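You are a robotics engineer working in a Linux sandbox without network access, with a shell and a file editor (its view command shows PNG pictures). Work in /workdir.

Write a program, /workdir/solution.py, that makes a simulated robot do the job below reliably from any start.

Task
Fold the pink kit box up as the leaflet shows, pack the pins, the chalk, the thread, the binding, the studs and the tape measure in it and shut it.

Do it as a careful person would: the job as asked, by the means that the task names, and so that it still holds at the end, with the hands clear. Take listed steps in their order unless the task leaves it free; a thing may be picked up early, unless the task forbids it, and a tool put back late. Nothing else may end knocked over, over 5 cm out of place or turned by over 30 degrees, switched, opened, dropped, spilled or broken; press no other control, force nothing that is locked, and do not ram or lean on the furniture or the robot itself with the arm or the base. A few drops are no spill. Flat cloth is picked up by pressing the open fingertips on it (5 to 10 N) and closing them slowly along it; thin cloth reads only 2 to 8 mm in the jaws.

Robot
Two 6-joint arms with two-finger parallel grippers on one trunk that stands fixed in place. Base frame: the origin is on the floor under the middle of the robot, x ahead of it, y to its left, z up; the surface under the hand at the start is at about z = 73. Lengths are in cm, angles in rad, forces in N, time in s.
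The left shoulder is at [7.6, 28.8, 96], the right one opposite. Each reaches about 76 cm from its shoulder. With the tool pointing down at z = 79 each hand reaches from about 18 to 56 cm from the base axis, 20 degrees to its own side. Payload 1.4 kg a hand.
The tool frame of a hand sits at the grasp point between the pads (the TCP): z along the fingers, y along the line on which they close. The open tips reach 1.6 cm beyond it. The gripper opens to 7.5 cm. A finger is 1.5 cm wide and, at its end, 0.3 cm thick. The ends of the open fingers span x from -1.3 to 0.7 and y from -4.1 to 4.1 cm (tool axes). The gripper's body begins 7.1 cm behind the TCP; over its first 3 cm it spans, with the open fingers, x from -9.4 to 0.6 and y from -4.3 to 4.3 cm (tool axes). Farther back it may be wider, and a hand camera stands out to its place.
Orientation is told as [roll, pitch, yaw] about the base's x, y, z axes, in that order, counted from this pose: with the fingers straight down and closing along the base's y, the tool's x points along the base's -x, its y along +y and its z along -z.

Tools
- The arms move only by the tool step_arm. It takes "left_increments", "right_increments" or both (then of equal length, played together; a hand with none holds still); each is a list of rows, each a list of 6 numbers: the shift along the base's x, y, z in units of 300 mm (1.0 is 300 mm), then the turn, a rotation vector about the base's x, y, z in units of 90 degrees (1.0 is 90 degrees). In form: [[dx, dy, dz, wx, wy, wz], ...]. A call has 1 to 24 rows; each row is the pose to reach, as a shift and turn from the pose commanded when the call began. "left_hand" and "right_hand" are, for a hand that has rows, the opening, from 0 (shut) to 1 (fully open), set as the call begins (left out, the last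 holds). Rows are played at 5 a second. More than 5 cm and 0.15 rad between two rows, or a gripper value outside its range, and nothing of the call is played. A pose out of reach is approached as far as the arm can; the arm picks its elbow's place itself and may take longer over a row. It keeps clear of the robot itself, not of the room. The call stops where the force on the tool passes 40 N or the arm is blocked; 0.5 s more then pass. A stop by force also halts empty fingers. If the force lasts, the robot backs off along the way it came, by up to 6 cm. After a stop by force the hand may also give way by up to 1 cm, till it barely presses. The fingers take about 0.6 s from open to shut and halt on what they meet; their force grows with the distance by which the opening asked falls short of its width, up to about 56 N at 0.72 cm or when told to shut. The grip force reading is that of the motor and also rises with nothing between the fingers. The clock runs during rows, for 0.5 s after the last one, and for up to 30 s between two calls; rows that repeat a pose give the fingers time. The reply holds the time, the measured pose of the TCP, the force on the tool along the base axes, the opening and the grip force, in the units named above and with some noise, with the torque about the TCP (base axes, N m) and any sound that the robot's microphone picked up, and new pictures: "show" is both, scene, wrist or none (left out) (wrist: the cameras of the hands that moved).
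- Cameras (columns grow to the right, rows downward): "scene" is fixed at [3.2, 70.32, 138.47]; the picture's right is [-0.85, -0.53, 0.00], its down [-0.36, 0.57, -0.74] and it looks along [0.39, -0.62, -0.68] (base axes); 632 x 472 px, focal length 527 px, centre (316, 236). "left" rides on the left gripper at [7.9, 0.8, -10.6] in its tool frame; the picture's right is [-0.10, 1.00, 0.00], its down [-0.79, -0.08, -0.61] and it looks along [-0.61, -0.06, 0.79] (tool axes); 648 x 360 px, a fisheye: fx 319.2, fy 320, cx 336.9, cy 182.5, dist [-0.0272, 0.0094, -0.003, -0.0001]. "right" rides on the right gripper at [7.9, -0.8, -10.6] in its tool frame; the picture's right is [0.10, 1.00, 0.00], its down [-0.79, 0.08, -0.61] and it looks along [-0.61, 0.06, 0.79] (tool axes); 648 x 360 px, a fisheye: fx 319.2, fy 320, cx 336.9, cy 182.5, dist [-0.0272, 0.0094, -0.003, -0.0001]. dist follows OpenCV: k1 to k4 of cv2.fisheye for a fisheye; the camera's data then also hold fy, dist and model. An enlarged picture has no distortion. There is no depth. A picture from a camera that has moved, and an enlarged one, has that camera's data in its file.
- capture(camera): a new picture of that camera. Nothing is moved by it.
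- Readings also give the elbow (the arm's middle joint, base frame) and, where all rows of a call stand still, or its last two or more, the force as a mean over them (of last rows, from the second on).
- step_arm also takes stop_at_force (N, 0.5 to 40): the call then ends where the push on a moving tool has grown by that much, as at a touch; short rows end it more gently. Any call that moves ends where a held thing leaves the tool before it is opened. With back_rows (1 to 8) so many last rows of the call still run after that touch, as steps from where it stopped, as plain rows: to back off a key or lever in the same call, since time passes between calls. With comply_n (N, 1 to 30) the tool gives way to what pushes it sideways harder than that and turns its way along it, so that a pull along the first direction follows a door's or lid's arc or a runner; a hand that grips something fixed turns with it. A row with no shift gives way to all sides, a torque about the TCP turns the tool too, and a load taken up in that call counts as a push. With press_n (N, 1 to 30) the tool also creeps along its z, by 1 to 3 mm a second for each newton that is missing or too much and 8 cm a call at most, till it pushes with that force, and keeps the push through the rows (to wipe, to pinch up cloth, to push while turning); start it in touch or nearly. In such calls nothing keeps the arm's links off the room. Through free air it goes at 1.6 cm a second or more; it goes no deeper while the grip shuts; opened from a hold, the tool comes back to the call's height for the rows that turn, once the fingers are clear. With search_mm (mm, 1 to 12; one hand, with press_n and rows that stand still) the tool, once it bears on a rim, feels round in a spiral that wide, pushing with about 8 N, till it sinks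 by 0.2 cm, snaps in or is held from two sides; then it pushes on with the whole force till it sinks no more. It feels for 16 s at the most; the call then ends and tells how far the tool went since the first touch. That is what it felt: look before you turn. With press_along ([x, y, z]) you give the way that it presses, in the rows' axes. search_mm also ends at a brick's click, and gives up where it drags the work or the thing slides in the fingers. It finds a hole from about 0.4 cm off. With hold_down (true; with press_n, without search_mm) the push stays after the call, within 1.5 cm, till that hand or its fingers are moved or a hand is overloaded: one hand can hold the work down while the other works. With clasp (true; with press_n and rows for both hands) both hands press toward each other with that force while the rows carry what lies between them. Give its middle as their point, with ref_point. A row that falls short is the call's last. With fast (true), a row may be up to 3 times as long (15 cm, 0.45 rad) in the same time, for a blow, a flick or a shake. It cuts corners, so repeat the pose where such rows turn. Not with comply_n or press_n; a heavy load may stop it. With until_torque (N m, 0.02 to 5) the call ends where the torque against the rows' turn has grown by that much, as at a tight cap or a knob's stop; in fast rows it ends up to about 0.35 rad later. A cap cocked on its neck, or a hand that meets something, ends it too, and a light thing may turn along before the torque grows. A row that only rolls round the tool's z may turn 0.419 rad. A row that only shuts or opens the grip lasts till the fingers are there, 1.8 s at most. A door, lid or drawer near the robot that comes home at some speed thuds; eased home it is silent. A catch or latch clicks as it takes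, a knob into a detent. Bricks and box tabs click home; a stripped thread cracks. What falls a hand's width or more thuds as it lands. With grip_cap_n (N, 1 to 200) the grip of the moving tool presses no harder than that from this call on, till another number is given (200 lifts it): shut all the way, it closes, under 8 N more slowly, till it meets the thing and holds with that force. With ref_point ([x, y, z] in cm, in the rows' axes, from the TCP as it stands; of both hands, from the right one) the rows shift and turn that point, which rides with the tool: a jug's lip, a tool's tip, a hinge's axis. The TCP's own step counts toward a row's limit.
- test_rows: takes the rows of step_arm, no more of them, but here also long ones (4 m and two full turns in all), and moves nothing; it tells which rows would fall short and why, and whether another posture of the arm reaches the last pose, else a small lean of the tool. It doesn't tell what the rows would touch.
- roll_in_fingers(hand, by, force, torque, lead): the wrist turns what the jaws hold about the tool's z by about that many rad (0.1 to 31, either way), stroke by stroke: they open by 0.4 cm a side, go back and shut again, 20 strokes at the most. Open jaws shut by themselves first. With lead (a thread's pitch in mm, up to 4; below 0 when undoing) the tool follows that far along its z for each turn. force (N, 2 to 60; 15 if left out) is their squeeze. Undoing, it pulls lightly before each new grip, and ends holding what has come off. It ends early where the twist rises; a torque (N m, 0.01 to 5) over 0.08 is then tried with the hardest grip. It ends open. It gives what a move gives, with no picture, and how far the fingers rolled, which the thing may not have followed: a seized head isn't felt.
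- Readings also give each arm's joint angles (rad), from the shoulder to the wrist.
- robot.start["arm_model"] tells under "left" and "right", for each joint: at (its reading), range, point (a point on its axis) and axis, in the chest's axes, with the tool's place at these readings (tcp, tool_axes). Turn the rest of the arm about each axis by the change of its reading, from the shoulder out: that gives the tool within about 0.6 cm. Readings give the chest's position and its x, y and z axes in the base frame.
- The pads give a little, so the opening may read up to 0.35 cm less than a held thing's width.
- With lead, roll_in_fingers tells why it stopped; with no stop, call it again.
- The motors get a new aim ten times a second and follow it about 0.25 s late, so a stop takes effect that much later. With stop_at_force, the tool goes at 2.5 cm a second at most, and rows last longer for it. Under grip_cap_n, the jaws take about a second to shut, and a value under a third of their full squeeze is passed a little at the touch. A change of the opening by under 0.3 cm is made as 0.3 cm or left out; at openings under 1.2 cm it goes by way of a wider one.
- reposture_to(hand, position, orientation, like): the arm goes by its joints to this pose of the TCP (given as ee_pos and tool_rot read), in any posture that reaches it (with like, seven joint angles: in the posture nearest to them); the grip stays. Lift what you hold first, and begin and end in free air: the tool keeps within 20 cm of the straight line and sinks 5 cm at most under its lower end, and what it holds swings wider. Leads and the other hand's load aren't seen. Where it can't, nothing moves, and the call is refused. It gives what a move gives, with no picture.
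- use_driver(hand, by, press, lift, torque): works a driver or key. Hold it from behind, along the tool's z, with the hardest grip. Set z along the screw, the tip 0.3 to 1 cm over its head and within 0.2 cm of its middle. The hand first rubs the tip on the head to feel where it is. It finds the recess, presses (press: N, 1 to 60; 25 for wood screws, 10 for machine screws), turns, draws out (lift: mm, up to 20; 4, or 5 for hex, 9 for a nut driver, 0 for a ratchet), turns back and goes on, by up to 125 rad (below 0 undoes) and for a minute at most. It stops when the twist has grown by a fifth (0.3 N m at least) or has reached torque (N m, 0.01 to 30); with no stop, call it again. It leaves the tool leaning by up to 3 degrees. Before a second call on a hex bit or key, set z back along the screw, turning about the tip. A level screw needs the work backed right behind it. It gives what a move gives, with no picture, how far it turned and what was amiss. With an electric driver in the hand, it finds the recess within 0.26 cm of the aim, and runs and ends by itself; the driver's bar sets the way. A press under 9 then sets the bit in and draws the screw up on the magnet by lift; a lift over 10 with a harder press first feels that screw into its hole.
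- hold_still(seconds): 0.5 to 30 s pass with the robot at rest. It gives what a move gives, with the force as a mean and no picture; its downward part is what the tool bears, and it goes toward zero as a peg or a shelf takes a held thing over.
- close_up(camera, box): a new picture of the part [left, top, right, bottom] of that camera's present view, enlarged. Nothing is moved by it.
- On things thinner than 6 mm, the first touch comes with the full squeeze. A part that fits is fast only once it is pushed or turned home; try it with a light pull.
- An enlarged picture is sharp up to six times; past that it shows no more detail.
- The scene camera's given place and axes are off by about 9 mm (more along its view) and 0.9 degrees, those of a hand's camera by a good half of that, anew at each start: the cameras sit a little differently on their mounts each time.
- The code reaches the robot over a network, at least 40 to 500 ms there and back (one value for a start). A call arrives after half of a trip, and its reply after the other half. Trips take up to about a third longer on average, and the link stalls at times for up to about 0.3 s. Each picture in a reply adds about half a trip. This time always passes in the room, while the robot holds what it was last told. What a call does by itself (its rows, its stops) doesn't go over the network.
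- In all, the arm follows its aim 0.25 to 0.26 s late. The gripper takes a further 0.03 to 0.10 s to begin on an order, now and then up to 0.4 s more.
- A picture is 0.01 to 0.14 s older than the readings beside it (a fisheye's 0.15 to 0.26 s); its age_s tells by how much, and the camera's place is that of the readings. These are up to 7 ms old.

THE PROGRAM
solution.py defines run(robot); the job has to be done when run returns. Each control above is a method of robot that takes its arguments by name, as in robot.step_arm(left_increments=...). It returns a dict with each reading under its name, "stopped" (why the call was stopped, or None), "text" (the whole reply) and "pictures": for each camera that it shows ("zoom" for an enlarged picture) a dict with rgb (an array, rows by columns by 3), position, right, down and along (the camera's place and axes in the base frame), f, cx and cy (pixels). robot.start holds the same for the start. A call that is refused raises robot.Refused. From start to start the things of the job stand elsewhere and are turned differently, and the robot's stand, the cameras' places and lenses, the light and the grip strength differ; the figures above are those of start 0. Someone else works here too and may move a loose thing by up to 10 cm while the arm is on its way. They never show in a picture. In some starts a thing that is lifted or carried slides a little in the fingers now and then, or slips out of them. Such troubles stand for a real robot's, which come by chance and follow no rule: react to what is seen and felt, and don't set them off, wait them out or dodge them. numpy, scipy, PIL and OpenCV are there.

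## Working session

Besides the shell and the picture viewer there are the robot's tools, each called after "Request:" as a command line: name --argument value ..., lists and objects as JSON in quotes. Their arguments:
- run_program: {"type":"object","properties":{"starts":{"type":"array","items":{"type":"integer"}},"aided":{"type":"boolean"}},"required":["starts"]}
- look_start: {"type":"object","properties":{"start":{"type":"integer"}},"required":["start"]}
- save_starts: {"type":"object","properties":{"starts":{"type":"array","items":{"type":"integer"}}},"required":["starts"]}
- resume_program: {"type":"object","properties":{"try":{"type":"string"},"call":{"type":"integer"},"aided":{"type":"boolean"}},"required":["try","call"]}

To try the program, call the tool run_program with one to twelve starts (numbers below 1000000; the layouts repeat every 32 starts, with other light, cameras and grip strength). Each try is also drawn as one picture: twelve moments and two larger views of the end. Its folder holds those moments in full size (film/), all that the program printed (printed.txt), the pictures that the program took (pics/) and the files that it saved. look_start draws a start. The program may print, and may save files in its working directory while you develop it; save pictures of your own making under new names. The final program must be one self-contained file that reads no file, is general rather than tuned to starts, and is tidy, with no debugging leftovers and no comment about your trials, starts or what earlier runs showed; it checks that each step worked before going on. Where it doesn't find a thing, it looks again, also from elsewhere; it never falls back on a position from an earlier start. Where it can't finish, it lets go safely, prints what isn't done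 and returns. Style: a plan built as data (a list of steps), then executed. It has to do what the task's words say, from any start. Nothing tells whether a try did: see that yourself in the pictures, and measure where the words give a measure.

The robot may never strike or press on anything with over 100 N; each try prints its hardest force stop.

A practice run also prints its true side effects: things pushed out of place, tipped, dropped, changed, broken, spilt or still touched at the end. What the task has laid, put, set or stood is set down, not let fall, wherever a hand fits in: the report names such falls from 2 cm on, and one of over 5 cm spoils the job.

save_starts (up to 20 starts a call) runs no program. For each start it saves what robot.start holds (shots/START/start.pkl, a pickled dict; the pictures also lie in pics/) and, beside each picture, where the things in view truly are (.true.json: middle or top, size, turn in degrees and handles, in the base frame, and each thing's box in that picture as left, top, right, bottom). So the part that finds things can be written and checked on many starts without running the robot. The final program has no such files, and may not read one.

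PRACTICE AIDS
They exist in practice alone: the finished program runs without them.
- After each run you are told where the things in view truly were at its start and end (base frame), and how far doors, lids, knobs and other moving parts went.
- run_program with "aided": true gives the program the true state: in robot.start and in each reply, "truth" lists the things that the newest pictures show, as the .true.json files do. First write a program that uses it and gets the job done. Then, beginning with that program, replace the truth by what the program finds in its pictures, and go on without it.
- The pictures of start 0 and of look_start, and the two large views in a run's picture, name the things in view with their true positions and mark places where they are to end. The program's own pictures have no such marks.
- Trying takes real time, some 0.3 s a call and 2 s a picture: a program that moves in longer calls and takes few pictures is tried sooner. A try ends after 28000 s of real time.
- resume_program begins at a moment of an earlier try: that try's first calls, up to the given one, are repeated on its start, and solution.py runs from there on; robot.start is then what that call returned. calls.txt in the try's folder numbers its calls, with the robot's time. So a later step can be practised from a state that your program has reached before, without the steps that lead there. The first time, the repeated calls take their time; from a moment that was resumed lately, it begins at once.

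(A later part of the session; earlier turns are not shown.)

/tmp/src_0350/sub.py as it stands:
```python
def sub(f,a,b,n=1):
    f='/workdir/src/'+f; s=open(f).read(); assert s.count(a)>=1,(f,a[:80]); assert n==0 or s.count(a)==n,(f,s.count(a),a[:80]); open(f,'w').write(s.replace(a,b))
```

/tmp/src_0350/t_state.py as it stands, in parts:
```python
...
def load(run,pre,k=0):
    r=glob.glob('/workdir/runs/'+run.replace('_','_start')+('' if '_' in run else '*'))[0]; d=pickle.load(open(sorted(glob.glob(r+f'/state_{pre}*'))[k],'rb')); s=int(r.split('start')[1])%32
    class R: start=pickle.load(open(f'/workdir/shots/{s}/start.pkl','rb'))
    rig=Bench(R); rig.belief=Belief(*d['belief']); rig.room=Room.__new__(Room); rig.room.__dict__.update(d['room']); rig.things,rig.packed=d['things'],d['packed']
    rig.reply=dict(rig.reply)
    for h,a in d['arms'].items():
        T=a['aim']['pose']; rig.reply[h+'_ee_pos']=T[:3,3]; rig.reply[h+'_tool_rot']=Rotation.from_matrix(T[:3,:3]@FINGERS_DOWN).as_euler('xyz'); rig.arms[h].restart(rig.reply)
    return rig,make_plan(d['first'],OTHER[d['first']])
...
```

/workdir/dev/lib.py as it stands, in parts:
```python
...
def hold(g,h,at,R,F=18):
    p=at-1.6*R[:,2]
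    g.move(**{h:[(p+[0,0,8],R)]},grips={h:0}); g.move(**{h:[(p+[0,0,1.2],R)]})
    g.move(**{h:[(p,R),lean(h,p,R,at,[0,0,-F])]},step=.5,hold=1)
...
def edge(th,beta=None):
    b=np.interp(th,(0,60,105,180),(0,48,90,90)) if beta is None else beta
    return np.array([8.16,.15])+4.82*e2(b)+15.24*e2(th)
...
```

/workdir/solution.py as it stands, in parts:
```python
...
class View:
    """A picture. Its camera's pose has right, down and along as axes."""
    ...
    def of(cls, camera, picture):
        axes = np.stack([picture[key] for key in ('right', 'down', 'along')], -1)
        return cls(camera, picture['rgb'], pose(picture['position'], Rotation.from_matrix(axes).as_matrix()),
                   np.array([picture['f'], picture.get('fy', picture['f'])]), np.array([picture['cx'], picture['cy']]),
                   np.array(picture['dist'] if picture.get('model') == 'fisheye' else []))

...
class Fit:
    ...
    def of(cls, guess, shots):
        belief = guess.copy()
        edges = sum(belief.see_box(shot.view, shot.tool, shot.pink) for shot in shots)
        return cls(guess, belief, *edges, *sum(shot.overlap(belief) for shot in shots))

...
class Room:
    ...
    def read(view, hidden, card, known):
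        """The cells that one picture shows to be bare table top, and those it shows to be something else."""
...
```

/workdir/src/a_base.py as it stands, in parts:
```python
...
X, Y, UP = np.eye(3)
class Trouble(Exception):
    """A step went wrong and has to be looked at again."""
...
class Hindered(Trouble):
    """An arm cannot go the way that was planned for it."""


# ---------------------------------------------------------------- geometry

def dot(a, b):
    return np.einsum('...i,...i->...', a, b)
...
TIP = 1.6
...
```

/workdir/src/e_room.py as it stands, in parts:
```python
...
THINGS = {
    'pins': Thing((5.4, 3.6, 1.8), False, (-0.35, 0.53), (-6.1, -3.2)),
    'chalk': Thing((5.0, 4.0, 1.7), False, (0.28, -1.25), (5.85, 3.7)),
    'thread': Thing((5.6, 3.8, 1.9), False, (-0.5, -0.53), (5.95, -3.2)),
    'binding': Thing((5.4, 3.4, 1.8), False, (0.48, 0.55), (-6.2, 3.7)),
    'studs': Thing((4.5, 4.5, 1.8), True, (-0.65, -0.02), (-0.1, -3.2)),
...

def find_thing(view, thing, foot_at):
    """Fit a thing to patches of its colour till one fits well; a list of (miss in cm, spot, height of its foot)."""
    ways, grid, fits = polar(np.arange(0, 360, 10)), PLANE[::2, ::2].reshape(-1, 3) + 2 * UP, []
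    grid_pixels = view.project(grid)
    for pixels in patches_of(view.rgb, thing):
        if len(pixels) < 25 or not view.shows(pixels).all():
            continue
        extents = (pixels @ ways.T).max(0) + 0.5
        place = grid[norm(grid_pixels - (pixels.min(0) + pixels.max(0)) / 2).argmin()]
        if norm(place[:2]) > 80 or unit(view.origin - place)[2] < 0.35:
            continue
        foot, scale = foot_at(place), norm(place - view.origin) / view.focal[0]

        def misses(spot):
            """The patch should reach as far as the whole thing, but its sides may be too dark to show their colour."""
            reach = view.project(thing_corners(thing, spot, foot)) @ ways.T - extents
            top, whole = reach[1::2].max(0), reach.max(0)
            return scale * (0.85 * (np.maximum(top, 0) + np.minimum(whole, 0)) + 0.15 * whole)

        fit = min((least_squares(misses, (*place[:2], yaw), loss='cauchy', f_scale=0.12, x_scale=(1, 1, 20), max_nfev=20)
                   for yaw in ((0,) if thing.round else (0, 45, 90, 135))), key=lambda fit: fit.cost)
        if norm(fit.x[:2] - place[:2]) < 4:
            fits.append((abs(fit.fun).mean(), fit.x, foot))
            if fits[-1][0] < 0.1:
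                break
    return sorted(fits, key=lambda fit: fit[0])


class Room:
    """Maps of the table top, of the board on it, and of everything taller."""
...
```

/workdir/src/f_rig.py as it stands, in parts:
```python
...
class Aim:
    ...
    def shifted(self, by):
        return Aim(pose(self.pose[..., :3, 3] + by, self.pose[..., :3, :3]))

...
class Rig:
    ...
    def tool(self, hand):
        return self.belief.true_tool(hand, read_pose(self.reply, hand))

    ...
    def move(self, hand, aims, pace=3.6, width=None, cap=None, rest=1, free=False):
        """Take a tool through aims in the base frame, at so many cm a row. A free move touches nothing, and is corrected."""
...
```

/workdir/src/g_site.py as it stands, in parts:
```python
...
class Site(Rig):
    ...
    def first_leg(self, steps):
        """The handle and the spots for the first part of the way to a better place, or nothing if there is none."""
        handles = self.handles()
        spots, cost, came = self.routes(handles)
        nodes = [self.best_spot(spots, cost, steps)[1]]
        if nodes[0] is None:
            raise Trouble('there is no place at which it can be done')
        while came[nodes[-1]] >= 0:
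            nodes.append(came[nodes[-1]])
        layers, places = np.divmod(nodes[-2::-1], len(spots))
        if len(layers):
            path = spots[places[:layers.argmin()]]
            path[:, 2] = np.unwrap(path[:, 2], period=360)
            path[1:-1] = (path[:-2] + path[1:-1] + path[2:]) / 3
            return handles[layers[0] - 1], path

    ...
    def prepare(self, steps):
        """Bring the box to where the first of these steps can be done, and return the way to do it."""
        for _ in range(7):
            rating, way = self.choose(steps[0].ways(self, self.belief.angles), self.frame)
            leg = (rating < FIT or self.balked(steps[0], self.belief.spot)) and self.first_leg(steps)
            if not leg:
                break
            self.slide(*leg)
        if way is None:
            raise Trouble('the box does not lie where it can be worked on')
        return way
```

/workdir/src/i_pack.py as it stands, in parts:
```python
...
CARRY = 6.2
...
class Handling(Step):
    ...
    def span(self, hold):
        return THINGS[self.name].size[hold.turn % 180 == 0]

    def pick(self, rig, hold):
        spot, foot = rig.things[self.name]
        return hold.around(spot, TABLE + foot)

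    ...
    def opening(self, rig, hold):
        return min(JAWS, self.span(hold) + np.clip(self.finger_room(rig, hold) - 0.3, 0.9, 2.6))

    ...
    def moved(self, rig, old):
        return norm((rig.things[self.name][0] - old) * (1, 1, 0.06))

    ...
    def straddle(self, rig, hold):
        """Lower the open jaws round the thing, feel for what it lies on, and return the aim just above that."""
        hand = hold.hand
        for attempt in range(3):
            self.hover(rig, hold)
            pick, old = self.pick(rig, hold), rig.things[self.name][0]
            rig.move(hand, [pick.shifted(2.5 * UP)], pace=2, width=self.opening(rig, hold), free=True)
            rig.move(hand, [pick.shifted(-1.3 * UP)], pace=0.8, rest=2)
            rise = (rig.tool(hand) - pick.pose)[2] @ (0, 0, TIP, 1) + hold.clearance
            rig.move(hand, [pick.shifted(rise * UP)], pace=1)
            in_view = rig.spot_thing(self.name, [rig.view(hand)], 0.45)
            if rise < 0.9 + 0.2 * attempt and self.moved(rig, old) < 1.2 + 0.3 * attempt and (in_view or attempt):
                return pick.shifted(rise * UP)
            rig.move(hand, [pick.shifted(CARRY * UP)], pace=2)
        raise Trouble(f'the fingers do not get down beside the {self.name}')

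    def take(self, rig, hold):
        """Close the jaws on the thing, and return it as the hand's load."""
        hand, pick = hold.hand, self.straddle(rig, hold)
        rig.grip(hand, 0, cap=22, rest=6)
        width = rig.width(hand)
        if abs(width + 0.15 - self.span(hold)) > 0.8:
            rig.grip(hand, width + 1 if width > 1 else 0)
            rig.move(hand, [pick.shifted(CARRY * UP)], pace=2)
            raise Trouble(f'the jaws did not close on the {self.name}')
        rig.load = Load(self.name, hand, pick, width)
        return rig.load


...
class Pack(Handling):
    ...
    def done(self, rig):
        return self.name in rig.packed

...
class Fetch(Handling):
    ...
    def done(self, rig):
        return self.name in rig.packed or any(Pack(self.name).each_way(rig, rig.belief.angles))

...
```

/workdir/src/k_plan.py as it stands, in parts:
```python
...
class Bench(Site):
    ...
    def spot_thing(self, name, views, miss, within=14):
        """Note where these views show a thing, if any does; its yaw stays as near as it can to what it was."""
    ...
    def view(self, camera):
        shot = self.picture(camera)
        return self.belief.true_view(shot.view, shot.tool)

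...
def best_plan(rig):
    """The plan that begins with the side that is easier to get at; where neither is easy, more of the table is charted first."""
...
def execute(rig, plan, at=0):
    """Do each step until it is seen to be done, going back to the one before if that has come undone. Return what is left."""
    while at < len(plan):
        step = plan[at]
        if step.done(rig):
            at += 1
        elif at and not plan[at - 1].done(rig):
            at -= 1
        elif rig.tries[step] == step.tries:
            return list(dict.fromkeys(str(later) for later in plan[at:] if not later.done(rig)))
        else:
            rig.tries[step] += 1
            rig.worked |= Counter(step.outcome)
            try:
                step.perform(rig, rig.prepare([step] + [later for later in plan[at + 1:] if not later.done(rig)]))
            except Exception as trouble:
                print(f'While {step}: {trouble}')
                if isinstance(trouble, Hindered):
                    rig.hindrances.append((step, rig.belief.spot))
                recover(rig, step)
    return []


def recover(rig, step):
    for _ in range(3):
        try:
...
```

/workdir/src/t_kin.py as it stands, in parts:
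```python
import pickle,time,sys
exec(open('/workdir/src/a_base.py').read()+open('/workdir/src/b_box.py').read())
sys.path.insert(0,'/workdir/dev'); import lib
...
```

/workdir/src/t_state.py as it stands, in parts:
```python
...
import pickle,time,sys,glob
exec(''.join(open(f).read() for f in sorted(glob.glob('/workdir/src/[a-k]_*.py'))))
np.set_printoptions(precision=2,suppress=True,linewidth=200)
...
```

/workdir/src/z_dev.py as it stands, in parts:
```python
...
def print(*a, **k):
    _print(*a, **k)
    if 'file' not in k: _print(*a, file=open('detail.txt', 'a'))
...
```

```bash
cd /workdir/src; cat > /tmp/edit1.py <<'EOF'
import sys
sys.path.insert(0, '/workdir/src')
from sub import sub

sub('a_base.py', '''    """An arm cannot go the way that was planned for it."""
''', '''    """An arm cannot go the way that was planned for it."""


class Unplaced(Trouble):
    """The box cannot be brought to where a step can be done."""
''')
sub('g_site.py', "raise Trouble('there is no place at which it can be done')", "raise Unplaced('there is no place at which it can be done')")
sub('g_site.py', "raise Trouble('the box does not lie where it can be worked on')", "raise Unplaced('the box does not lie where it can be worked on')")
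sub('k_plan.py', '''                recover(rig, step)
    return []
''', '''                recover(rig, step)
                if at == 0 and isinstance(trouble, Unplaced):
                    with suppress(Trouble):
                        plan = best_plan(rig)
    return []
''')

sub('e_room.py', '''def find_thing(view, thing, foot_at):
''', '''def fit_thing(view, thing, foot_at):
''')
sub('e_room.py', '''    return sorted(fits, key=lambda fit: fit[0])


class Room:''', '''    return fits


def find_thing(view, thing, foot_at):
    """The fits of a thing lying flat and, where those are poor, the less likely ones of it tipped onto its long edge."""
    fits = fit_thing(view, thing, foot_at)
    if thing.round or all(miss > 0.12 for miss, _, _ in fits) != bool(fits):
        return fits
    length, width, height = thing.size
    tipped = fit_thing(view, replace(thing, size=(length, height, width)), foot_at)
    return fits + [(2 * miss + 0.05, spot, foot) for miss, spot, foot in tipped]


class Room:''')
sub('e_room.py', "if thing.round or all(miss > 0.12 for miss, _, _ in fits) != bool(fits):", "if thing.round or min((fit[0] for fit in fits), default=0) < 0.12:")

sub('i_pack.py', '''            pick, old = self.pick(rig, hold), rig.things[self.name][0]
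            rig.move(hand, [pick.shifted(2.5 * UP)], pace=2, width=self.opening(rig, hold), free=True)
            rig.move(hand, [pick.shifted(-1.3 * UP)], pace=0.8, rest=2)
            rise = (rig.tool(hand) - pick.pose)[2] @ (0, 0, TIP, 1) + hold.clearance
            rig.move(hand, [pick.shifted(rise * UP)], pace=1)
            in_view = rig.spot_thing(self.name, [rig.view(hand)], 0.45)
            if rise < 0.9 + 0.2 * attempt and self.moved(rig, old) < 1.2 + 0.3 * attempt and (in_view or attempt):
                return pick.shifted(rise * UP)
            rig.move(hand, [pick.shifted(CARRY * UP)], pace=2)
''', '''            pick, old, play = self.pick(rig, hold), rig.things[self.name][0], 1.2 + 0.3 * attempt
            rig.move(hand, [pick.shifted(2.5 * UP)], pace=2, width=self.opening(rig, hold), free=True)
            rig.spot_thing(self.name, [rig.view(hand)], 0.3)
            if self.moved(rig, old) < play:
                rig.move(hand, [pick.shifted(-1.3 * UP)], pace=0.8, rest=2)
                rise = (rig.tool(hand) - pick.pose)[2] @ (0, 0, TIP, 1) + hold.clearance
                rig.move(hand, [pick.shifted(rise * UP)], pace=1)
                in_view = rig.spot_thing(self.name, [rig.view(hand)], 0.45)
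                if rise < 0.9 + 0.2 * attempt and self.moved(rig, old) < play and (in_view or attempt):
                    return pick.shifted(rise * UP)
            rig.move(hand, [pick.shifted(CARRY * UP)], pace=2)
''')
sub('i_pack.py', '''        """Close the jaws on the thing, and return it as the hand's load."""
''', '''        """Close the jaws on the thing, whether it lies flat or on its edge, and return it as the hand's load."""
''')
sub('i_pack.py', '''        if abs(width + 0.15 - self.span(hold)) > 0.8:
''', '''        if abs(width + 0.15 - self.span(hold)) > 0.8 and abs(width + 0.15 - THINGS[self.name].size[2]) > 0.35:
''')
EOF
python /tmp/edit1.py && grep -n "find_thing\|fit_thing" *.py; cat build.sh dev.sh; cat t_state.py; grep -n "^WALL\|WALL," b_box.py | head; sed -n 1,141p z_dev.py
```

```text
e_room.py:105:def fit_thing(view, thing, foot_at):
e_room.py:133:def find_thing(view, thing, foot_at):
e_room.py:135:    fits = fit_thing(view, thing, foot_at)
e_room.py:139:    tipped = fit_thing(view, replace(thing, size=(length, height, width)), foot_at)
k_plan.py:20:        fits = [fit for view in views for fit in find_thing(view, THINGS[name], self.foot_at)
z_dev.py:114:        t = TRUTH.get(name); s = self.things.get(name, [0 * UP])[0]; fits = [round(f[0], 2) for v in views for f in find_thing(v, THINGS[name], self.foot_at)]
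#!/bin/bash
# build.sh [overlay.py ...] : concatenate the sources (and development overlays) into solution.py
cd /workdir/src; cat [a-k]_*.py "$@" > ../solution.py; python3 -m py_compile ../solution.py && wc -l ../solution.py; rm -rf ../__pycache__
#!/bin/bash
# dev.sh "python lines" [RUN STATEPREFIX] : build with the overlay; with RUN, resume from a saved state (prints the call number)
cd /workdir/src; echo "$1" > /tmp/cfg.py
if [ -n "$2" ]; then python3 - "$2" "$3" >> /tmp/cfg.py <<'PY'
import sys,glob,pickle,base64,zlib,re,numpy as np
d=glob.glob('/workdir/runs/'+sys.argv[1].replace('_','_start')+('' if '_' in sys.argv[1] else '*'))[0]; f=sorted(glob.glob(d+'/state_'+sys.argv[2]+'*'))[0]; s=pickle.load(open(f,'rb'))
s['room']={k:v.astype('f4') for k,v in s['room'].items()}
L=[l.split() for l in open(d+'/calls.txt') if 'hold_still' in l]; l=min(L,key=lambda l:abs(float(l[1])-s['time']))
print(d.split('/')[-1],f.split('/')[-1],'call',l,file=sys.stderr)
print("DEV['resume']=pickle.loads(zlib.decompress(base64.b64decode(%r)))"%base64.b64encode(zlib.compress(pickle.dumps(s))))
PY
fi
./build.sh z_dev.py /tmp/cfg.py
# load(run, prefix) -> offline rig at a saved state
import pickle,time,sys,glob
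exec(''.join(open(f).read() for f in sorted(glob.glob('/workdir/src/[a-k]_*.py'))))
np.set_printoptions(precision=2,suppress=True,linewidth=200)
def load(run,pre,k=0):
    r=glob.glob('/workdir/runs/'+run.replace('_','_start')+('' if '_' in run else '*'))[0]; d=pickle.load(open(sorted(glob.glob(r+f'/state_{pre}*'))[k],'rb')); s=int(r.split('start')[1])%32
    class R: start=pickle.load(open(f'/workdir/shots/{s}/start.pkl','rb'))
    rig=Bench(R); rig.belief=Belief(*d['belief']); rig.room=Room.__new__(Room); rig.room.__dict__.update(d['room']); rig.things,rig.packed=d['things'],d['packed']
    rig.reply=dict(rig.reply)
    for h,a in d['arms'].items():
        T=a['aim']['pose']; rig.reply[h+'_ee_pos']=T[:3,3]; rig.reply[h+'_tool_rot']=Rotation.from_matrix(T[:3,:3]@FINGERS_DOWN).as_euler('xyz'); rig.arms[h].restart(rig.reply)
    return rig,make_plan(d['first'],OTHER[d['first']])
def explain(rig,way,frame=None):
    frame=rig.frame if frame is None else frame
    for h in HANDS:
        for a in getattr(way,h):
            a=a.within(frame); e=rig.belief.x[SLOT[h]]; q=joints(h,a.pose)-e[:6]; c=a.command(h)-e[:6]; rm=lambda q:np.minimum(q-LIMITS[0],LIMITS[1]-q)
            print(h,a.pose[:3,3].round(0),'room',rm(q).min().round(2),'j',rm(q).argmin()+1,'cmd',rm(c).min().round(2),'j',rm(c).argmin()+1,'trunk',trunk_gap(h,a.pose).round(1),'room',rig.room_gap(balls(h,a.pose),BALLS[:,3]).round(1),'lean',norm(chain(h,c+e[:6])[0][:3,3]-a.pose[:3,3]).round(1))
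    if len(way.hold): print('stance',rig.find_stance(way,rig.belief.angles,frame)[0])
6:WALL, TOP, INNER, LID, FLAP = 4.82, 0.66, 4.62, 15.24, 3.92


# ================================================================ development overlay
import pickle, time, base64, zlib
np.set_printoptions(precision=1, suppress=True, linewidth=200)
TRUTH, SEEN, LOG = {}, {}, []
DEV = dict(verbose=1, resume=None, stop=None, zoom=())
_call, _see, _mended = Rig.call, Rig.see, Fit.mended
def short(n): return ''.join(w[0] for w in n.split())
def dev_call(self, name, **kw):
    r = _call(self, name, **kw)
    for t in r.get('truth', []):
        n = t['name'].replace('pink kit box ', '').replace('lid wing', 'wing'); TRUTH[n] = t; SEEN[n] = self.reply['time']
    if 'click' in r['text'] or 'thud' in r['text']: note(self, [l for l in r['text'].split('\n') if 'click' in l or 'thud' in l])
    if name == 'step_arm' and (r['stopped'] or 'short' in r['text']): note(self, 'STOP', r['stopped'], [l[:150] for l in r['text'].split('\n') if 'short' in l])
    return r
def note(rig, *a): print(f"{rig.reply['time']:.0f}", *a, file=open('detail.txt', 'a'))
def dev_mended(self, shots, worked):
    f = _mended(self, shots, worked); DEV['fit'] = f"{f.share:.2f}" + ('' if f is self else ' MENDED') + ''.join(f' !{short(n)}{a:.0f}/{s:.0f}' for n, a, s in zip(PANELS, f.agree, f.shown) if s > 10 and a < .5 * s); return f
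Fit.mended = dev_mended
def status(rig):
    t = TRUTH.get('pink kit box'); s = rig.belief.spot; o = f'({s[0]:.0f},{s[1]:.0f},{wrap(s[2]):.0f})'
    if t:
        e = s - [*t['centre'][:2], t['yaw']]; e[2] = wrap(e[2]); o += f' e{e}' + (f" tilt{t['tilt']}" if t['tilt'] else '')
    for n, a in rig.belief.angles.items():
        v = TRUTH.get(n, {}).get('now', np.nan); fresh = SEEN.get(n, -9) > rig.reply['time'] - 3
        if fresh and abs(a - v) > 6 or abs(a - rig.told.get(n, 0)) > 3.5 or (fresh and abs(v - rig.told.get(n + '!', 0)) > 3.5):
            o += f" {short(n)}={a:.0f}/{v:.0f}{'' if fresh else '?'}"; rig.told[n] = a
            if fresh: rig.told[n + '!'] = v
    return o
def dev_see(self, shots, doubts=()):
    b = self.belief.copy()
    try: return _see(self, shots, doubts)
    finally:
        note(self, 'see', ''.join(s.view.camera[0] for s in shots), DEV.get('fit'), status(self))
        LOG.append((self.reply['time'], b, [(replace(s.view, rgb=cv2.imencode('.png', s.view.rgb)[1]), s.tool, np.packbits(s.hidden)) for s in shots], doubts, self.belief.copy(), dict(TRUTH), dict(SEEN)))
        pickle.dump([(t, (b.x, b.P), [(v.__dict__, tl, h) for v, tl, h in s], d, (a.x, a.P), T, S) for t, b, s, d, a, T, S in LOG[-1:]][0], open('looks.pkl', 'ab')); LOG.clear()
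Rig.call, Rig.see, Rig.told = dev_call, dev_see, {}
def true_local(rig, h):
    t = TRUTH['pink kit box']; return (np.linalg.inv(lying(np.array([*t['centre'][:2], t['yaw']]))) @ rig.tool(h) @ [0, 0, TIP, 1])[:3]
def peek(rig, tag, *hands, cams=('scene', 'left', 'right')):
    for c in cams: rig.call('capture', camera=c)
    t = TRUTH.get('pink kit box', {})
    note(rig, ' *', tag, np.round((np.linalg.inv(rig.frame) @ [*t['centre'], 1])[:2], 1), t.get('yaw'), t.get('tilt') or '', ' '.join(f"{short(n)}={v['now']:.0f}" for n, v in TRUTH.items() if 'now' in v and SEEN[n] > rig.reply['time'] - 1.5 and any(k in n for k in DEV.get('only', ('',)))),
         *[f"{h[0]}: F{(rig.frame[:3, :3].T @ rig.reply[h + '_wrist_force']).round().astype(int)} w{rig.width(h)} loc{true_local(rig, h)} off{(np.linalg.inv(rig.frame)[:3, :3] @ (read_pose(rig.reply, h) - rig.arms[h].aim.pose)[:3, 3])}" for h in hands])
def zoom(rig, name, size=34):
    p = View.of('scene', rig.call('capture', camera='scene')['pictures']['scene']); P = rig.frame[:3, 3] + 4 * UP
    u, v = p.project(P); w = min(315, p.focal[0] * size / 2 / norm(P - p.origin)); h = min(235, w * .75); u, v = np.clip(u, w, 632 - w), np.clip(v, h, 472 - h)
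    cv2.imwrite(f"z{rig.reply['time']:05.0f}_{name}.png", rig.call('close_up', camera='scene', box=[int(u - w), int(v - h), int(u + w), int(v + h)])['pictures']['zoom']['rgb'][..., ::-1])
def save(rig, at, plan):
    rig.wait(.5)
    d = dict(at=at, first=plan[0].crease.split()[0], belief=(rig.belief.x, rig.belief.P), room=rig.room.__dict__, things=rig.things, packed=rig.packed, truth=TRUTH, time=rig.reply['time'],
             arms={h: {**a.__dict__, 'aim': a.aim.__dict__} for h, a in rig.arms.items()})
    pickle.dump(d, open(f"state_{at:02d}_{rig.reply['time']:06.1f}.pkl", 'wb'))
class Stop(BaseException): pass
_prepare, _slide, _execute, _survey, _plan = Site.prepare, Site.slide, execute, Bench.survey, best_plan
def dev_prepare(self, steps):
    at = self.plan.index(steps[0])
    if DEV['stop'] is not None and at >= DEV['stop']: save(self, at, self.plan); raise Stop
    save(self, at, self.plan); t = self.reply['time']; way = _prepare(self, steps); c = way.choice
    if self.reply['time'] > t: save(self, at, self.plan)
    c = c[0] if isinstance(c, tuple) and isinstance(c[0], Section) else c; c = getattr(c, 'section', c); c = (np.round(c.origin, 1).tolist(), c.facing, c.pitch) if isinstance(c, Section) else c if len(str(c)) < 50 else ''
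    note(self, '==', at, steps[0], c, f'{self.rate(way, self.frame[None])[0]:.1f}'); return way
def dev_slide(self, handle, path):
    note(self, 'slide', handle.choice and (handle.choice[0], handle.choice[1].section.pitch), path[0], path[-1]); _slide(self, handle, path)
def dev_execute(rig, plan):
    rig.plan = plan
    for s in plan[:DEV.get('at', DEV['resume']['at']) if DEV['resume'] else 0]: rig.worked |= Counter(s.outcome)
    return _execute(rig, plan, DEV.get('at', DEV['resume']['at']) if DEV['resume'] else 0)
Site.prepare, Site.slide, execute = dev_prepare, dev_slide, dev_execute
def dev_survey(rig):
    d = DEV['resume']
    if not d: _survey(rig); note(rig, 'things', {n: (round(float(norm(s[:2] - TRUTH[n]['centre'][:2])), 1) if n in TRUTH else s) for n, (s, f) in rig.things.items()}); return
    rig.belief = Belief(*d['belief']); rig.room = Room.__new__(Room); rig.room.__dict__.update(d['room']); rig.things, rig.packed = d['things'], d['packed'] or {}; TRUTH.update(d['truth']); SEEN.update(dict.fromkeys(TRUTH, -9))
    for h, a in d['arms'].items(): rig.arms[h].__dict__.update(a, aim=Aim(**a['aim']))
    rig.told.update(rig.belief.angles); rig.told.update({n + '!': a for n, a in rig.belief.angles.items()})
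def best_plan(rig):
    d = DEV['resume']; return make_plan(d['first'], OTHER[d['first']]) if d else _plan(rig)
Bench.survey = dev_survey
_run, _print = run, print
def print(*a, **k):
    _print(*a, **k)
    if 'file' not in k: _print(*a, file=open('detail.txt', 'a'))
def run(robot):
    try: _run(robot)
    except Stop: print('stopped')
    print('cpu', round(time.process_time()))
_move, _wait = Rig.move, Rig.wait
def traced(rig): return getattr(rig, 'tracing', False)
def dev_move(self, hand, aims, **kw):
    try:
        _move(self, hand, aims, **kw); off = (read_pose(self.reply, hand) - self.arms[hand].aim.pose)[:3, 3]
        if kw.get('free'): print(hand[0], round(self.reply['time']), *off.round(2), *np.degrees(self.arms[hand].trim).round(2), *joints(hand, self.arms[hand].aim.pose).round(2), file=open('free.txt', 'a'))
    finally:
        if traced(self):
            import inspect; f = [x for x in inspect.stack()[1:] if x.function not in ('follow', 'grip', 'move')][0]
            if f.function not in ('fly',):
                peek(self, f"{f.function[:4]}:{f.lineno}", *DEV.get('hands', [hand]), cams=DEV.get('cams', ('scene', hand)))
                if DEV.get('zooms') and hand in DEV.get('zoomhand', HANDS): zoom(self, f'{f.lineno}', DEV['zooms'])
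def dev_wait(self, s):
    _wait(self, s)
    if traced(self) and s > 1: peek(self, f'wait{s}', 'left', cams=DEV.get('cams', ('scene', 'left')))
Rig.move, Rig.wait = dev_move, dev_wait
_prep2 = Site.prepare
def dev_prepare2(self, steps):
    self.tracing = False
    if DEV.get('once') and self.__dict__.setdefault('begun', []).count(steps[0]) >= DEV['once']: save(self, self.plan.index(steps[0]), self.plan); raise Stop
    way = _prep2(self, steps); self.__dict__.setdefault('begun', []).append(steps[0]); self.tracing = self.plan.index(steps[0]) in DEV.get('trace', ()); return way
Site.prepare = dev_prepare2
_spot = Bench.spot_thing
def dev_spot(self, name, views, miss, *a):
    ok = _spot(self, name, views, miss, *a)
    if hasattr(self, 'plan'):
        t = TRUTH.get(name); s = self.things.get(name, [0 * UP])[0]; fits = [round(f[0], 2) for v in views for f in find_thing(v, THINGS[name], self.foot_at)]
        note(self, ' thing', name, ok, np.array(fits).round(2).tolist(), t and np.r_[s[:2] - t['centre'][:2], wrap(2 * (s[2] - t['yaw'])) / 2 * (not THINGS[name].round)], t and t['tilt'] or '', self.packed.get(name, ''))
    return ok
Bench.spot_thing = dev_spot
_fly = Rig.fly
def dev_fly(self, hand, goal, width=None, floor=0):
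    try: _fly(self, hand, goal, width, floor)
    except Trouble as t:
        if 'no free way' in str(t):
            pickle.dump(dict(belief=(self.belief.x, self.belief.P), room=self.room and self.room.__dict__, packed=self.packed, things=self.things, reply={k: v for k, v in self.reply.items() if k != 'pictures'}, hand=hand, goal=goal, floor=floor), open(f"noway_{self.reply['time']:06.1f}.pkl", 'wb'))
        raise
Rig.fly = dev_fly
_call3 = Rig.call
def dev_call3(self, name, **kw):
    r = _call3(self, name, **kw)
    if DEV.get('calls') and name != 'capture':
        rows = {k[0]: len(v) for k, v in kw.items() if 'increments' in k}
        note(self, '  call', name[:4], rows, *[f"| {h[0]} z{self.reply[h + '_ee_pos'][2]:.1f} F{np.round(self.reply[h + '_wrist_force']).astype(int)} cmd-{twist_to(read_pose(self.reply, h), self.arms[h].command) * [1, 1, 1, 57, 57, 57] if h[0] not in rows else ''}" for h in HANDS])
    return r
Rig.call = dev_call3
_straddle = Handling.straddle
def dev_straddle(self, rig, hold):
    p = _straddle(self, rig, hold); note(rig, ' rise', round((p.pose - self.pick(rig, hold).pose)[2, 3], 2), 'room', round(self.finger_room(rig, hold), 1), (rig.tool(hold.hand) - p.pose)[:3, 3].round(2).tolist()); return p
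Handling.straddle = dev_straddle
_feel = Rig.feel_card
def dev_feel(self, complaint):
    print(round(self.reply['time']), self.width('left'), complaint, file=open('widths.txt', 'a')); _feel(self, complaint)
Rig.feel_card = dev_feel
```

```bash
cd /workdir; cat fin; ls runs | tail -30; ./fin 134
```

```text
#!/usr/bin/env python3
# fin RUN : per start the scene picture before the lid is lifted and the last right-hand picture -> /tmp/packed.png, /tmp/shut.png
import sys,glob,cv2,numpy as np,os
def tile(items,name,n=4,W=420,H=300):
    ims=[]
    for f,label in items:
        i=cv2.imread(f); s=min(W/i.shape[1],H/len(i)); i=cv2.resize(i,None,fx=s,fy=s,interpolation=cv2.INTER_AREA)[:H,:W]
        i=cv2.copyMakeBorder(i,0,H-len(i),0,W-i.shape[1],0); cv2.putText(i,label,(5,20),0,.6,(0,255,0),2); ims.append(i)
    ims+=[0*ims[0]]*(-len(ims)%n); cv2.imwrite(name,np.vstack([np.hstack(ims[i:i+n]) for i in range(0,len(ims),n)]))
P,S,C=[],[],[]
for d in sorted(glob.glob(f'runs/{sys.argv[1]}_start*')):
    pics=sorted(glob.glob(d+'/pics/*.png'),key=lambda f:int(os.path.basename(f).split('_')[0])); label=d.split('start')[1]
    right=[f for f in pics if 'right' in f]; scene=[f for f in pics if 'scene' in f]
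    P.append((right[-int(os.environ.get('K',5))],label)); S.append((right[-1],label)); C.append((scene[-1],label))
tile(P,'/tmp/packed.png',3,560,312); tile(S,'/tmp/shut.png',3,560,312); tile(C,'/tmp/scene.png')
129_start484
129_start516
130_start324
131_start324
132_start324
133_start214
133_start215
133_start216
133_start217
133_start218
133_start219
133_start220
133_start221
133_start222
133_start322
133_start548
133_start580
134_start223
134_start224
134_start225
134_start230
134_start231
134_start232
134_start233
134_start234
134_start235
134_start236
134_start259
134_start261
135_start232
```

```bash
cd /workdir; src/build.sh; python3 -m pyflakes solution.py 2>/dev/null | head; awk 'length>143' solution.py | wc -l; diff bak/final_133.py solution.py; cat > /tmp/chk.py <<'EOF'
exec(open('/workdir/src/t_state.py').read())
rig, plan = load('135_232', '99')
print(rig.belief.spot, plan[0])
t=time.time(); p = best_plan(rig); print(p[0], time.time()-t)
EOF
timeout 200 python3 /tmp/chk.py
```

```text
2725 ../solution.py
0
39a40,43
> class Unplaced(Trouble):
>     """The box cannot be brought to where a step can be done."""
> 
> 
878c882
< def find_thing(view, thing, foot_at):
---
> def fit_thing(view, thing, foot_at):
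903c907,917
<     return sorted(fits, key=lambda fit: fit[0])
---
>     return fits
> 
> 
> def find_thing(view, thing, foot_at):
>     """The fits of a thing lying flat and, where those are poor, the less likely ones of it tipped onto its long edge."""
>     fits = fit_thing(view, thing, foot_at)
>     if thing.round or min((fit[0] for fit in fits), default=0) < 0.12:
>         return fits
>     length, width, height = thing.size
>     tipped = fit_thing(view, replace(thing, size=(length, height, width)), foot_at)
>     return fits + [(2 * miss + 0.05, spot, foot) for miss, spot, foot in tipped]
1612c1626
<             raise Trouble('there is no place at which it can be done')
---
>             raise Unplaced('there is no place at which it can be done')
1657c1671
<             raise Trouble('the box does not lie where it can be worked on')
---
>             raise Unplaced('the box does not lie where it can be worked on')
2135c2149
<             pick, old = self.pick(rig, hold), rig.things[self.name][0]
---
>             pick, old, play = self.pick(rig, hold), rig.things[self.name][0], 1.2 + 0.3 * attempt
2137,2142c2151,2158
<             rig.move(hand, [pick.shifted(-1.3 * UP)], pace=0.8, rest=2)
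<             rise = (rig.tool(hand) - pick.pose)[2] @ (0, 0, TIP, 1) + hold.clearance
<             rig.move(hand, [pick.shifted(rise * UP)], pace=1)
<             in_view = rig.spot_thing(self.name, [rig.view(hand)], 0.45)
<             if rise < 0.9 + 0.2 * attempt and self.moved(rig, old) < 1.2 + 0.3 * attempt and (in_view or attempt):
<                 return pick.shifted(rise * UP)
---
>             rig.spot_thing(self.name, [rig.view(hand)], 0.3)
>             if self.moved(rig, old) < play:
>                 rig.move(hand, [pick.shifted(-1.3 * UP)], pace=0.8, rest=2)
>                 rise = (rig.tool(hand) - pick.pose)[2] @ (0, 0, TIP, 1) + hold.clearance
>                 rig.move(hand, [pick.shifted(rise * UP)], pace=1)
>                 in_view = rig.spot_thing(self.name, [rig.view(hand)], 0.45)
>                 if rise < 0.9 + 0.2 * attempt and self.moved(rig, old) < play and (in_view or attempt):
>                     return pick.shifted(rise * UP)
2147c2163
<         """Close the jaws on the thing, and return it as the hand's load."""
---
>         """Close the jaws on the thing, whether it lies flat or on its edge, and return it as the hand's load."""
2151c2167
<         if abs(width + 0.15 - self.span(hold)) > 0.8:
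---
>         if abs(width + 0.15 - self.span(hold)) > 0.8 and abs(width + 0.15 - THINGS[self.name].size[2]) > 0.35:
2682a2699,2701
>                 if at == 0 and isinstance(trouble, Unplaced):
>                     with suppress(Trouble):
>                         plan = best_plan(rig)
[31.45 20.58 10.13] lifting the right side
lifting the left side 10.657158851623535
```

View /tmp/packed.png

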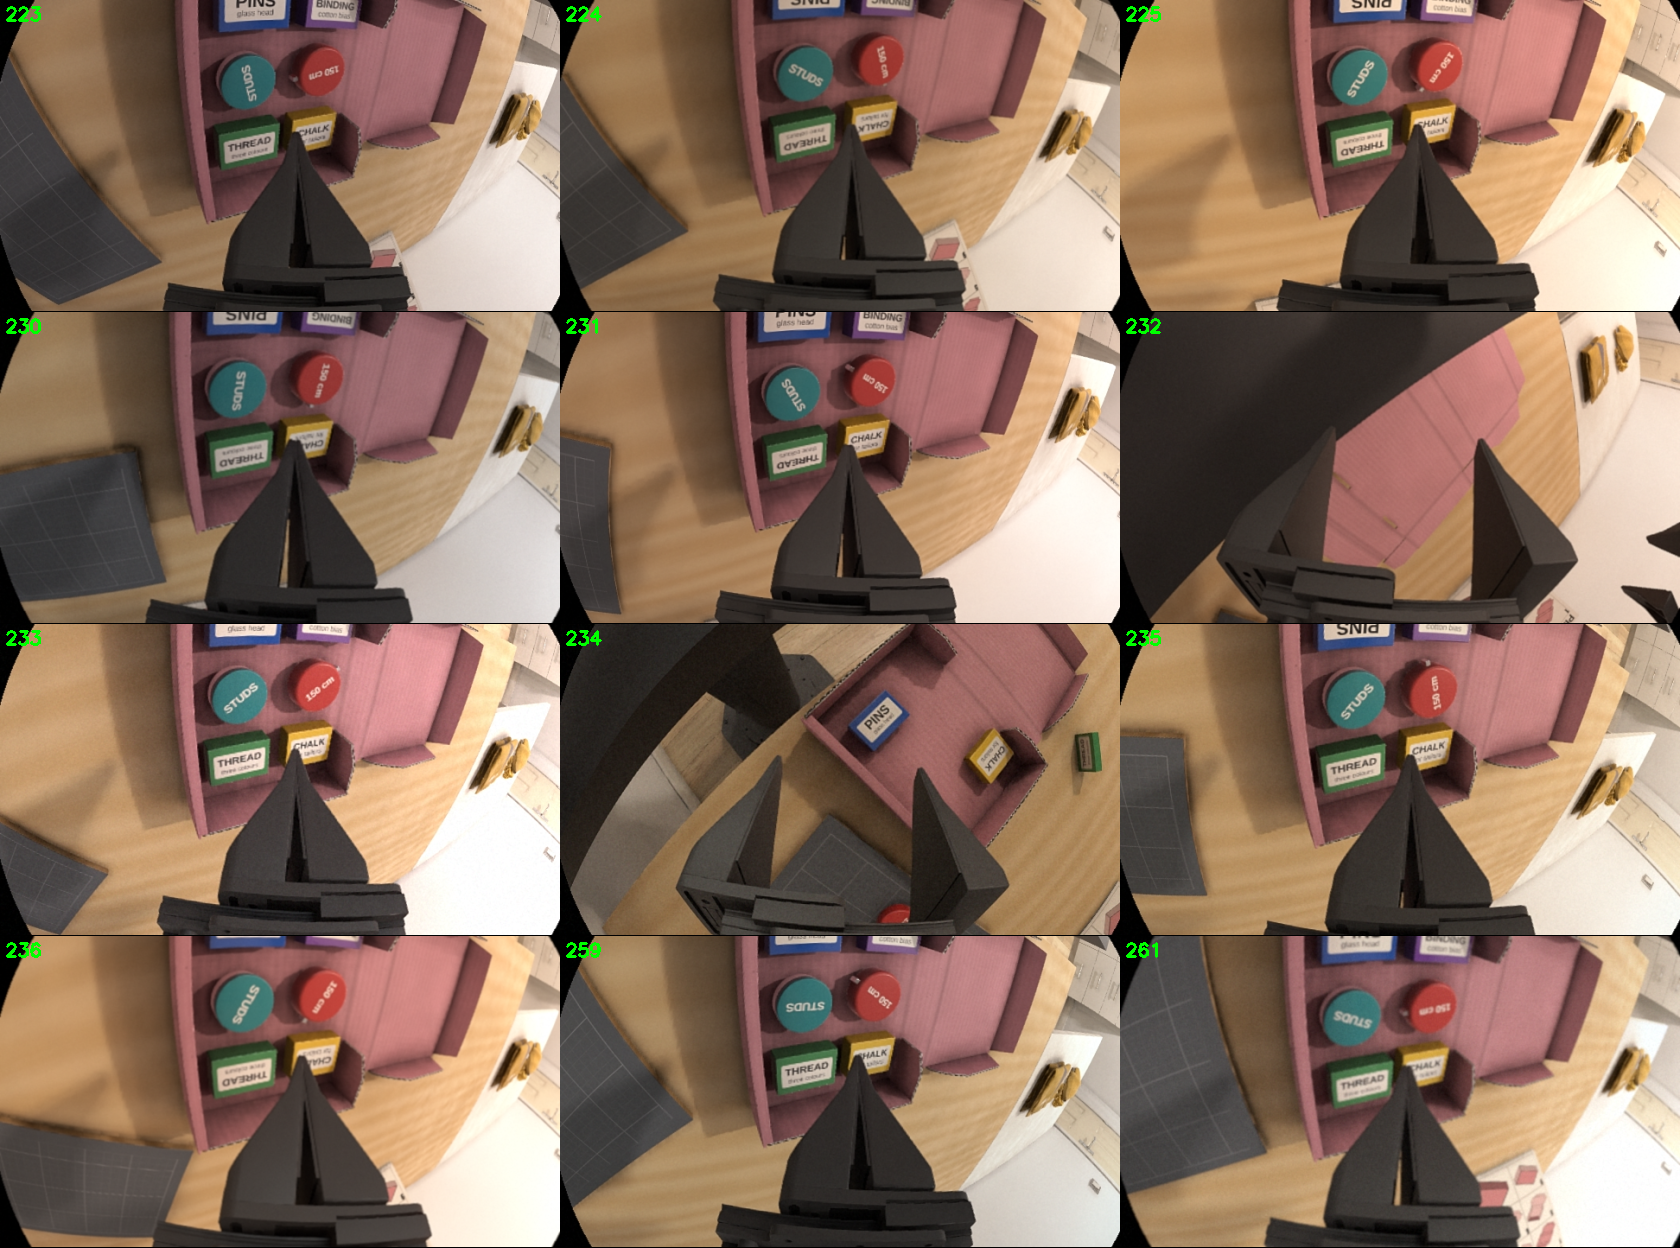

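View /tmp/shut.png

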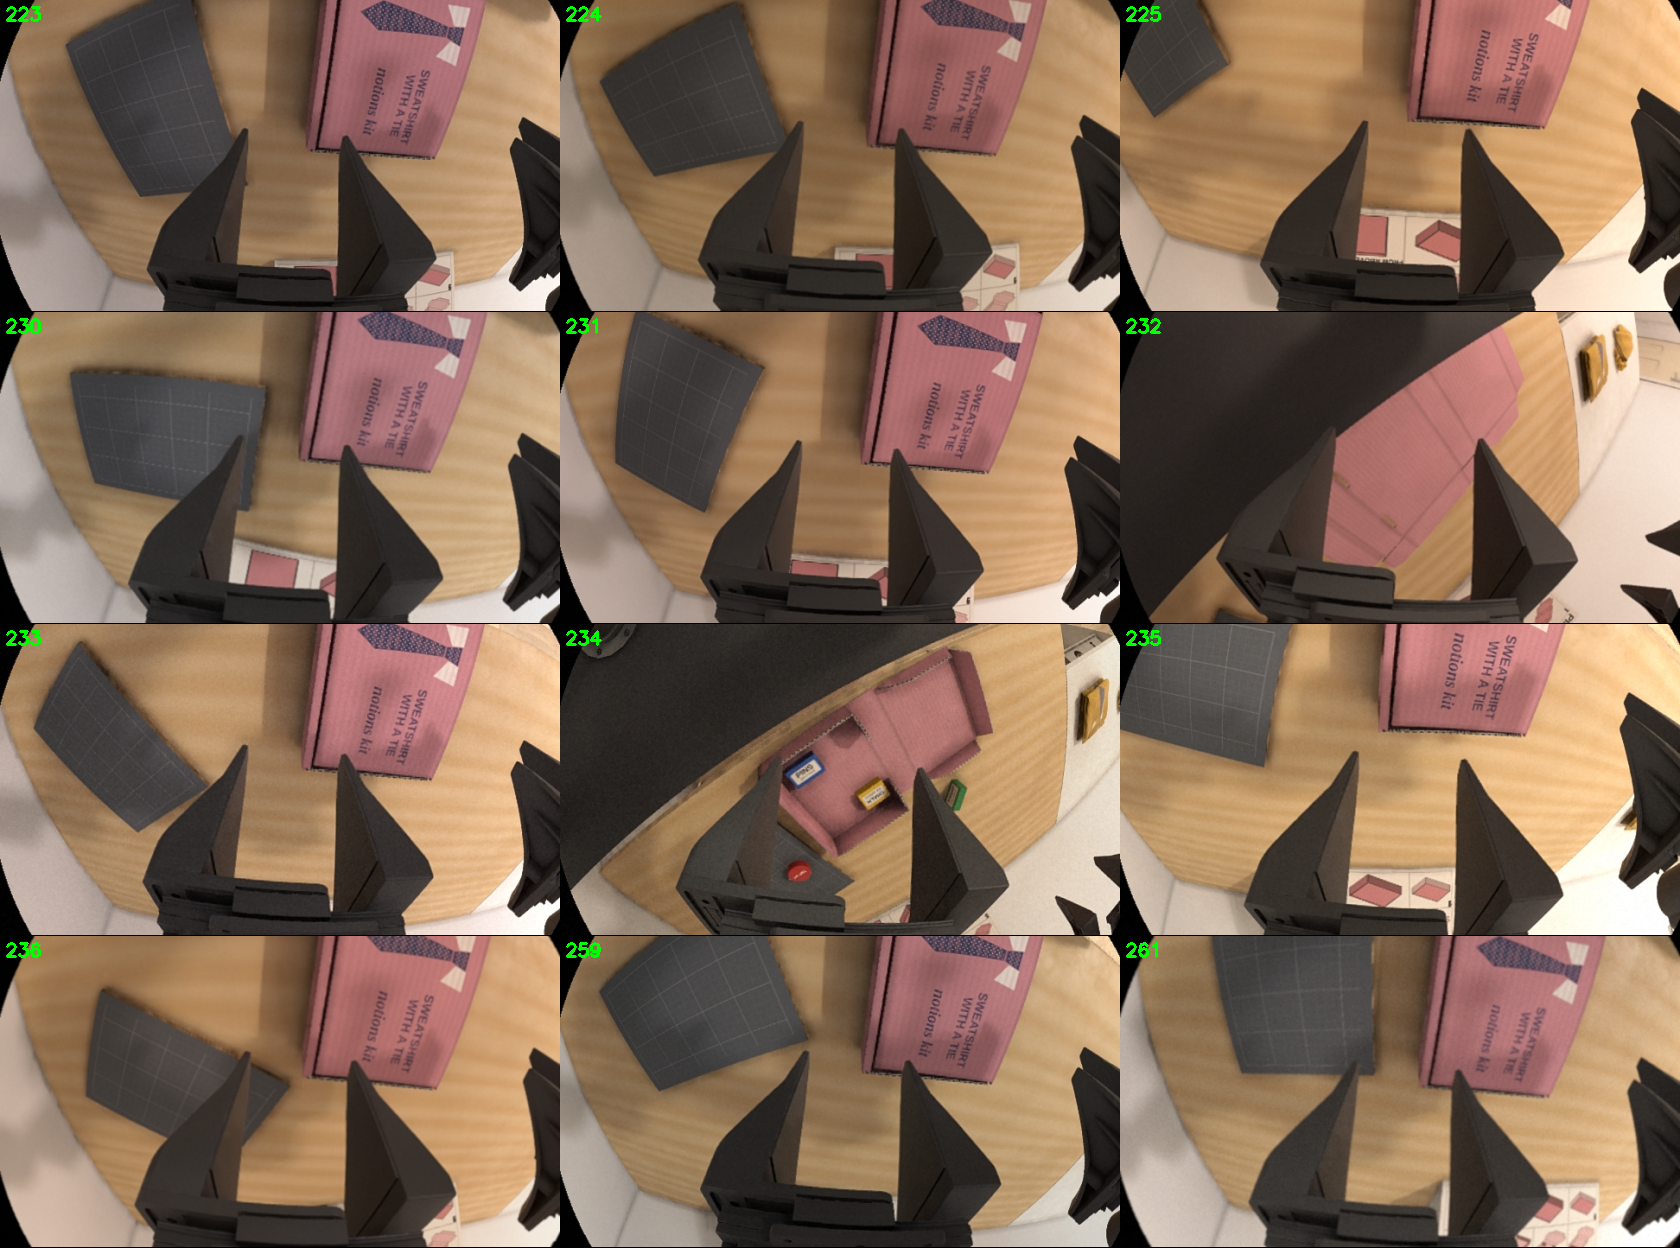

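```bash
cd /workdir; cat > /tmp/chk2.py <<'EOF'
exec(open('/workdir/src/t_state.py').read())
import json, os
d='/workdir/runs/134_start234/pics'
pics=sorted(glob.glob(d+'/*.png'),key=lambda f:int(os.path.basename(f).split('_')[0]))
print(len(pics), json.load(open(pics[-1][:-4]+'.json')).keys())
for f in pics[-40::2]:
    j=json.load(open(f[:-4]+'.json')); j['rgb']=cv2.imread(f)[...,::-1]
    cam=os.path.basename(f)[:-4].split('_')[1]
    v=View.of(cam,j)
    fits=find_thing(v,THINGS['thread'],lambda p:0)
    print(os.path.basename(f), [(round(m,2), s.round(1).tolist()) for m,s,_ in sorted(fits,key=lambda f:f[0])[:2]])
EOF
timeout 200 python3 /tmp/chk2.py; mkdir -p bak/101; cp src/[a-k]_*.py bak/101/; cp solution.py bak/final_136.py
```

```text
306 dict_keys(['position', 'right', 'down', 'along', 'f', 'cx', 'cy', 'age_s'])
985_scene.png [(np.float64(0.21), [51.9, 30.2, 151.8]), (np.float64(0.33), [52.3, 29.4, -51.5])]
997_left.png [(np.float64(0.13), [50.1, 29.8, -17.0]), (np.float64(0.4), [50.9, 29.7, 150.0])]
1000_scene.png [(np.float64(0.19), [50.9, 30.3, 160.3]), (np.float64(0.28), [51.3, 29.4, 137.8])]
1006_left.png [(np.float64(0.17), [50.3, 30.5, -19.1]), (np.float64(0.31), [51.2, 29.9, 153.1])]
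1019_left.png []
1028_right.png [(np.float64(0.23), [50.8, 26.2, 2.1]), (np.float64(0.25), [50.6, 26.2, 2.7])]
1033_left.png [(np.float64(0.12), [50.4, 30.0, 147.7]), (np.float64(0.4), [50.9, 29.7, 133.5])]
1036_scene.png [(np.float64(0.2), [51.0, 30.4, -33.9]), (np.float64(0.36), [51.5, 29.5, 123.8])]
1041_scene.png [(np.float64(0.2), [51.0, 30.4, -33.9]), (np.float64(0.37), [51.5, 29.5, 122.3])]
1044_scene.png [(np.float64(0.2), [51.0, 30.4, -33.9]), (np.float64(0.37), [51.5, 29.5, 123.2])]
1048_scene.png [(np.float64(0.2), [51.0, 30.4, -33.8]), (np.float64(0.36), [51.5, 29.4, 122.2])]
1052_scene.png [(np.float64(0.2), [51.0, 30.4, 146.2]), (np.float64(0.37), [51.5, 29.5, 123.1])]
1056_scene.png [(np.float64(0.2), [51.0, 30.4, 146.2]), (np.float64(0.37), [51.5, 29.4, 122.1])]
1059_scene.png [(np.float64(0.2), [51.0, 30.4, 146.2]), (np.float64(0.36), [51.5, 29.5, 123.3])]
1065_scene.png [(np.float64(0.2), [51.0, 30.4, 146.2]), (np.float64(0.37), [51.5, 29.5, 122.1])]
1068_scene.png [(np.float64(0.2), [51.0, 30.4, 146.1]), (np.float64(0.37), [51.5, 29.5, 122.0])]
1073_scene.png [(np.float64(0.2), [51.0, 30.4, -33.7]), (np.float64(0.36), [51.5, 29.5, 121.6])]
1078_scene.png [(np.float64(0.2), [51.0, 30.4, -33.8]), (np.float64(0.37), [51.5, 29.4, 122.0])]
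1090_left.png []
1099_right.png [(np.float64(0.22), [50.6, 26.0, 1.4]), (np.float64(0.25), [50.6, 26.1, 3.6])]
```

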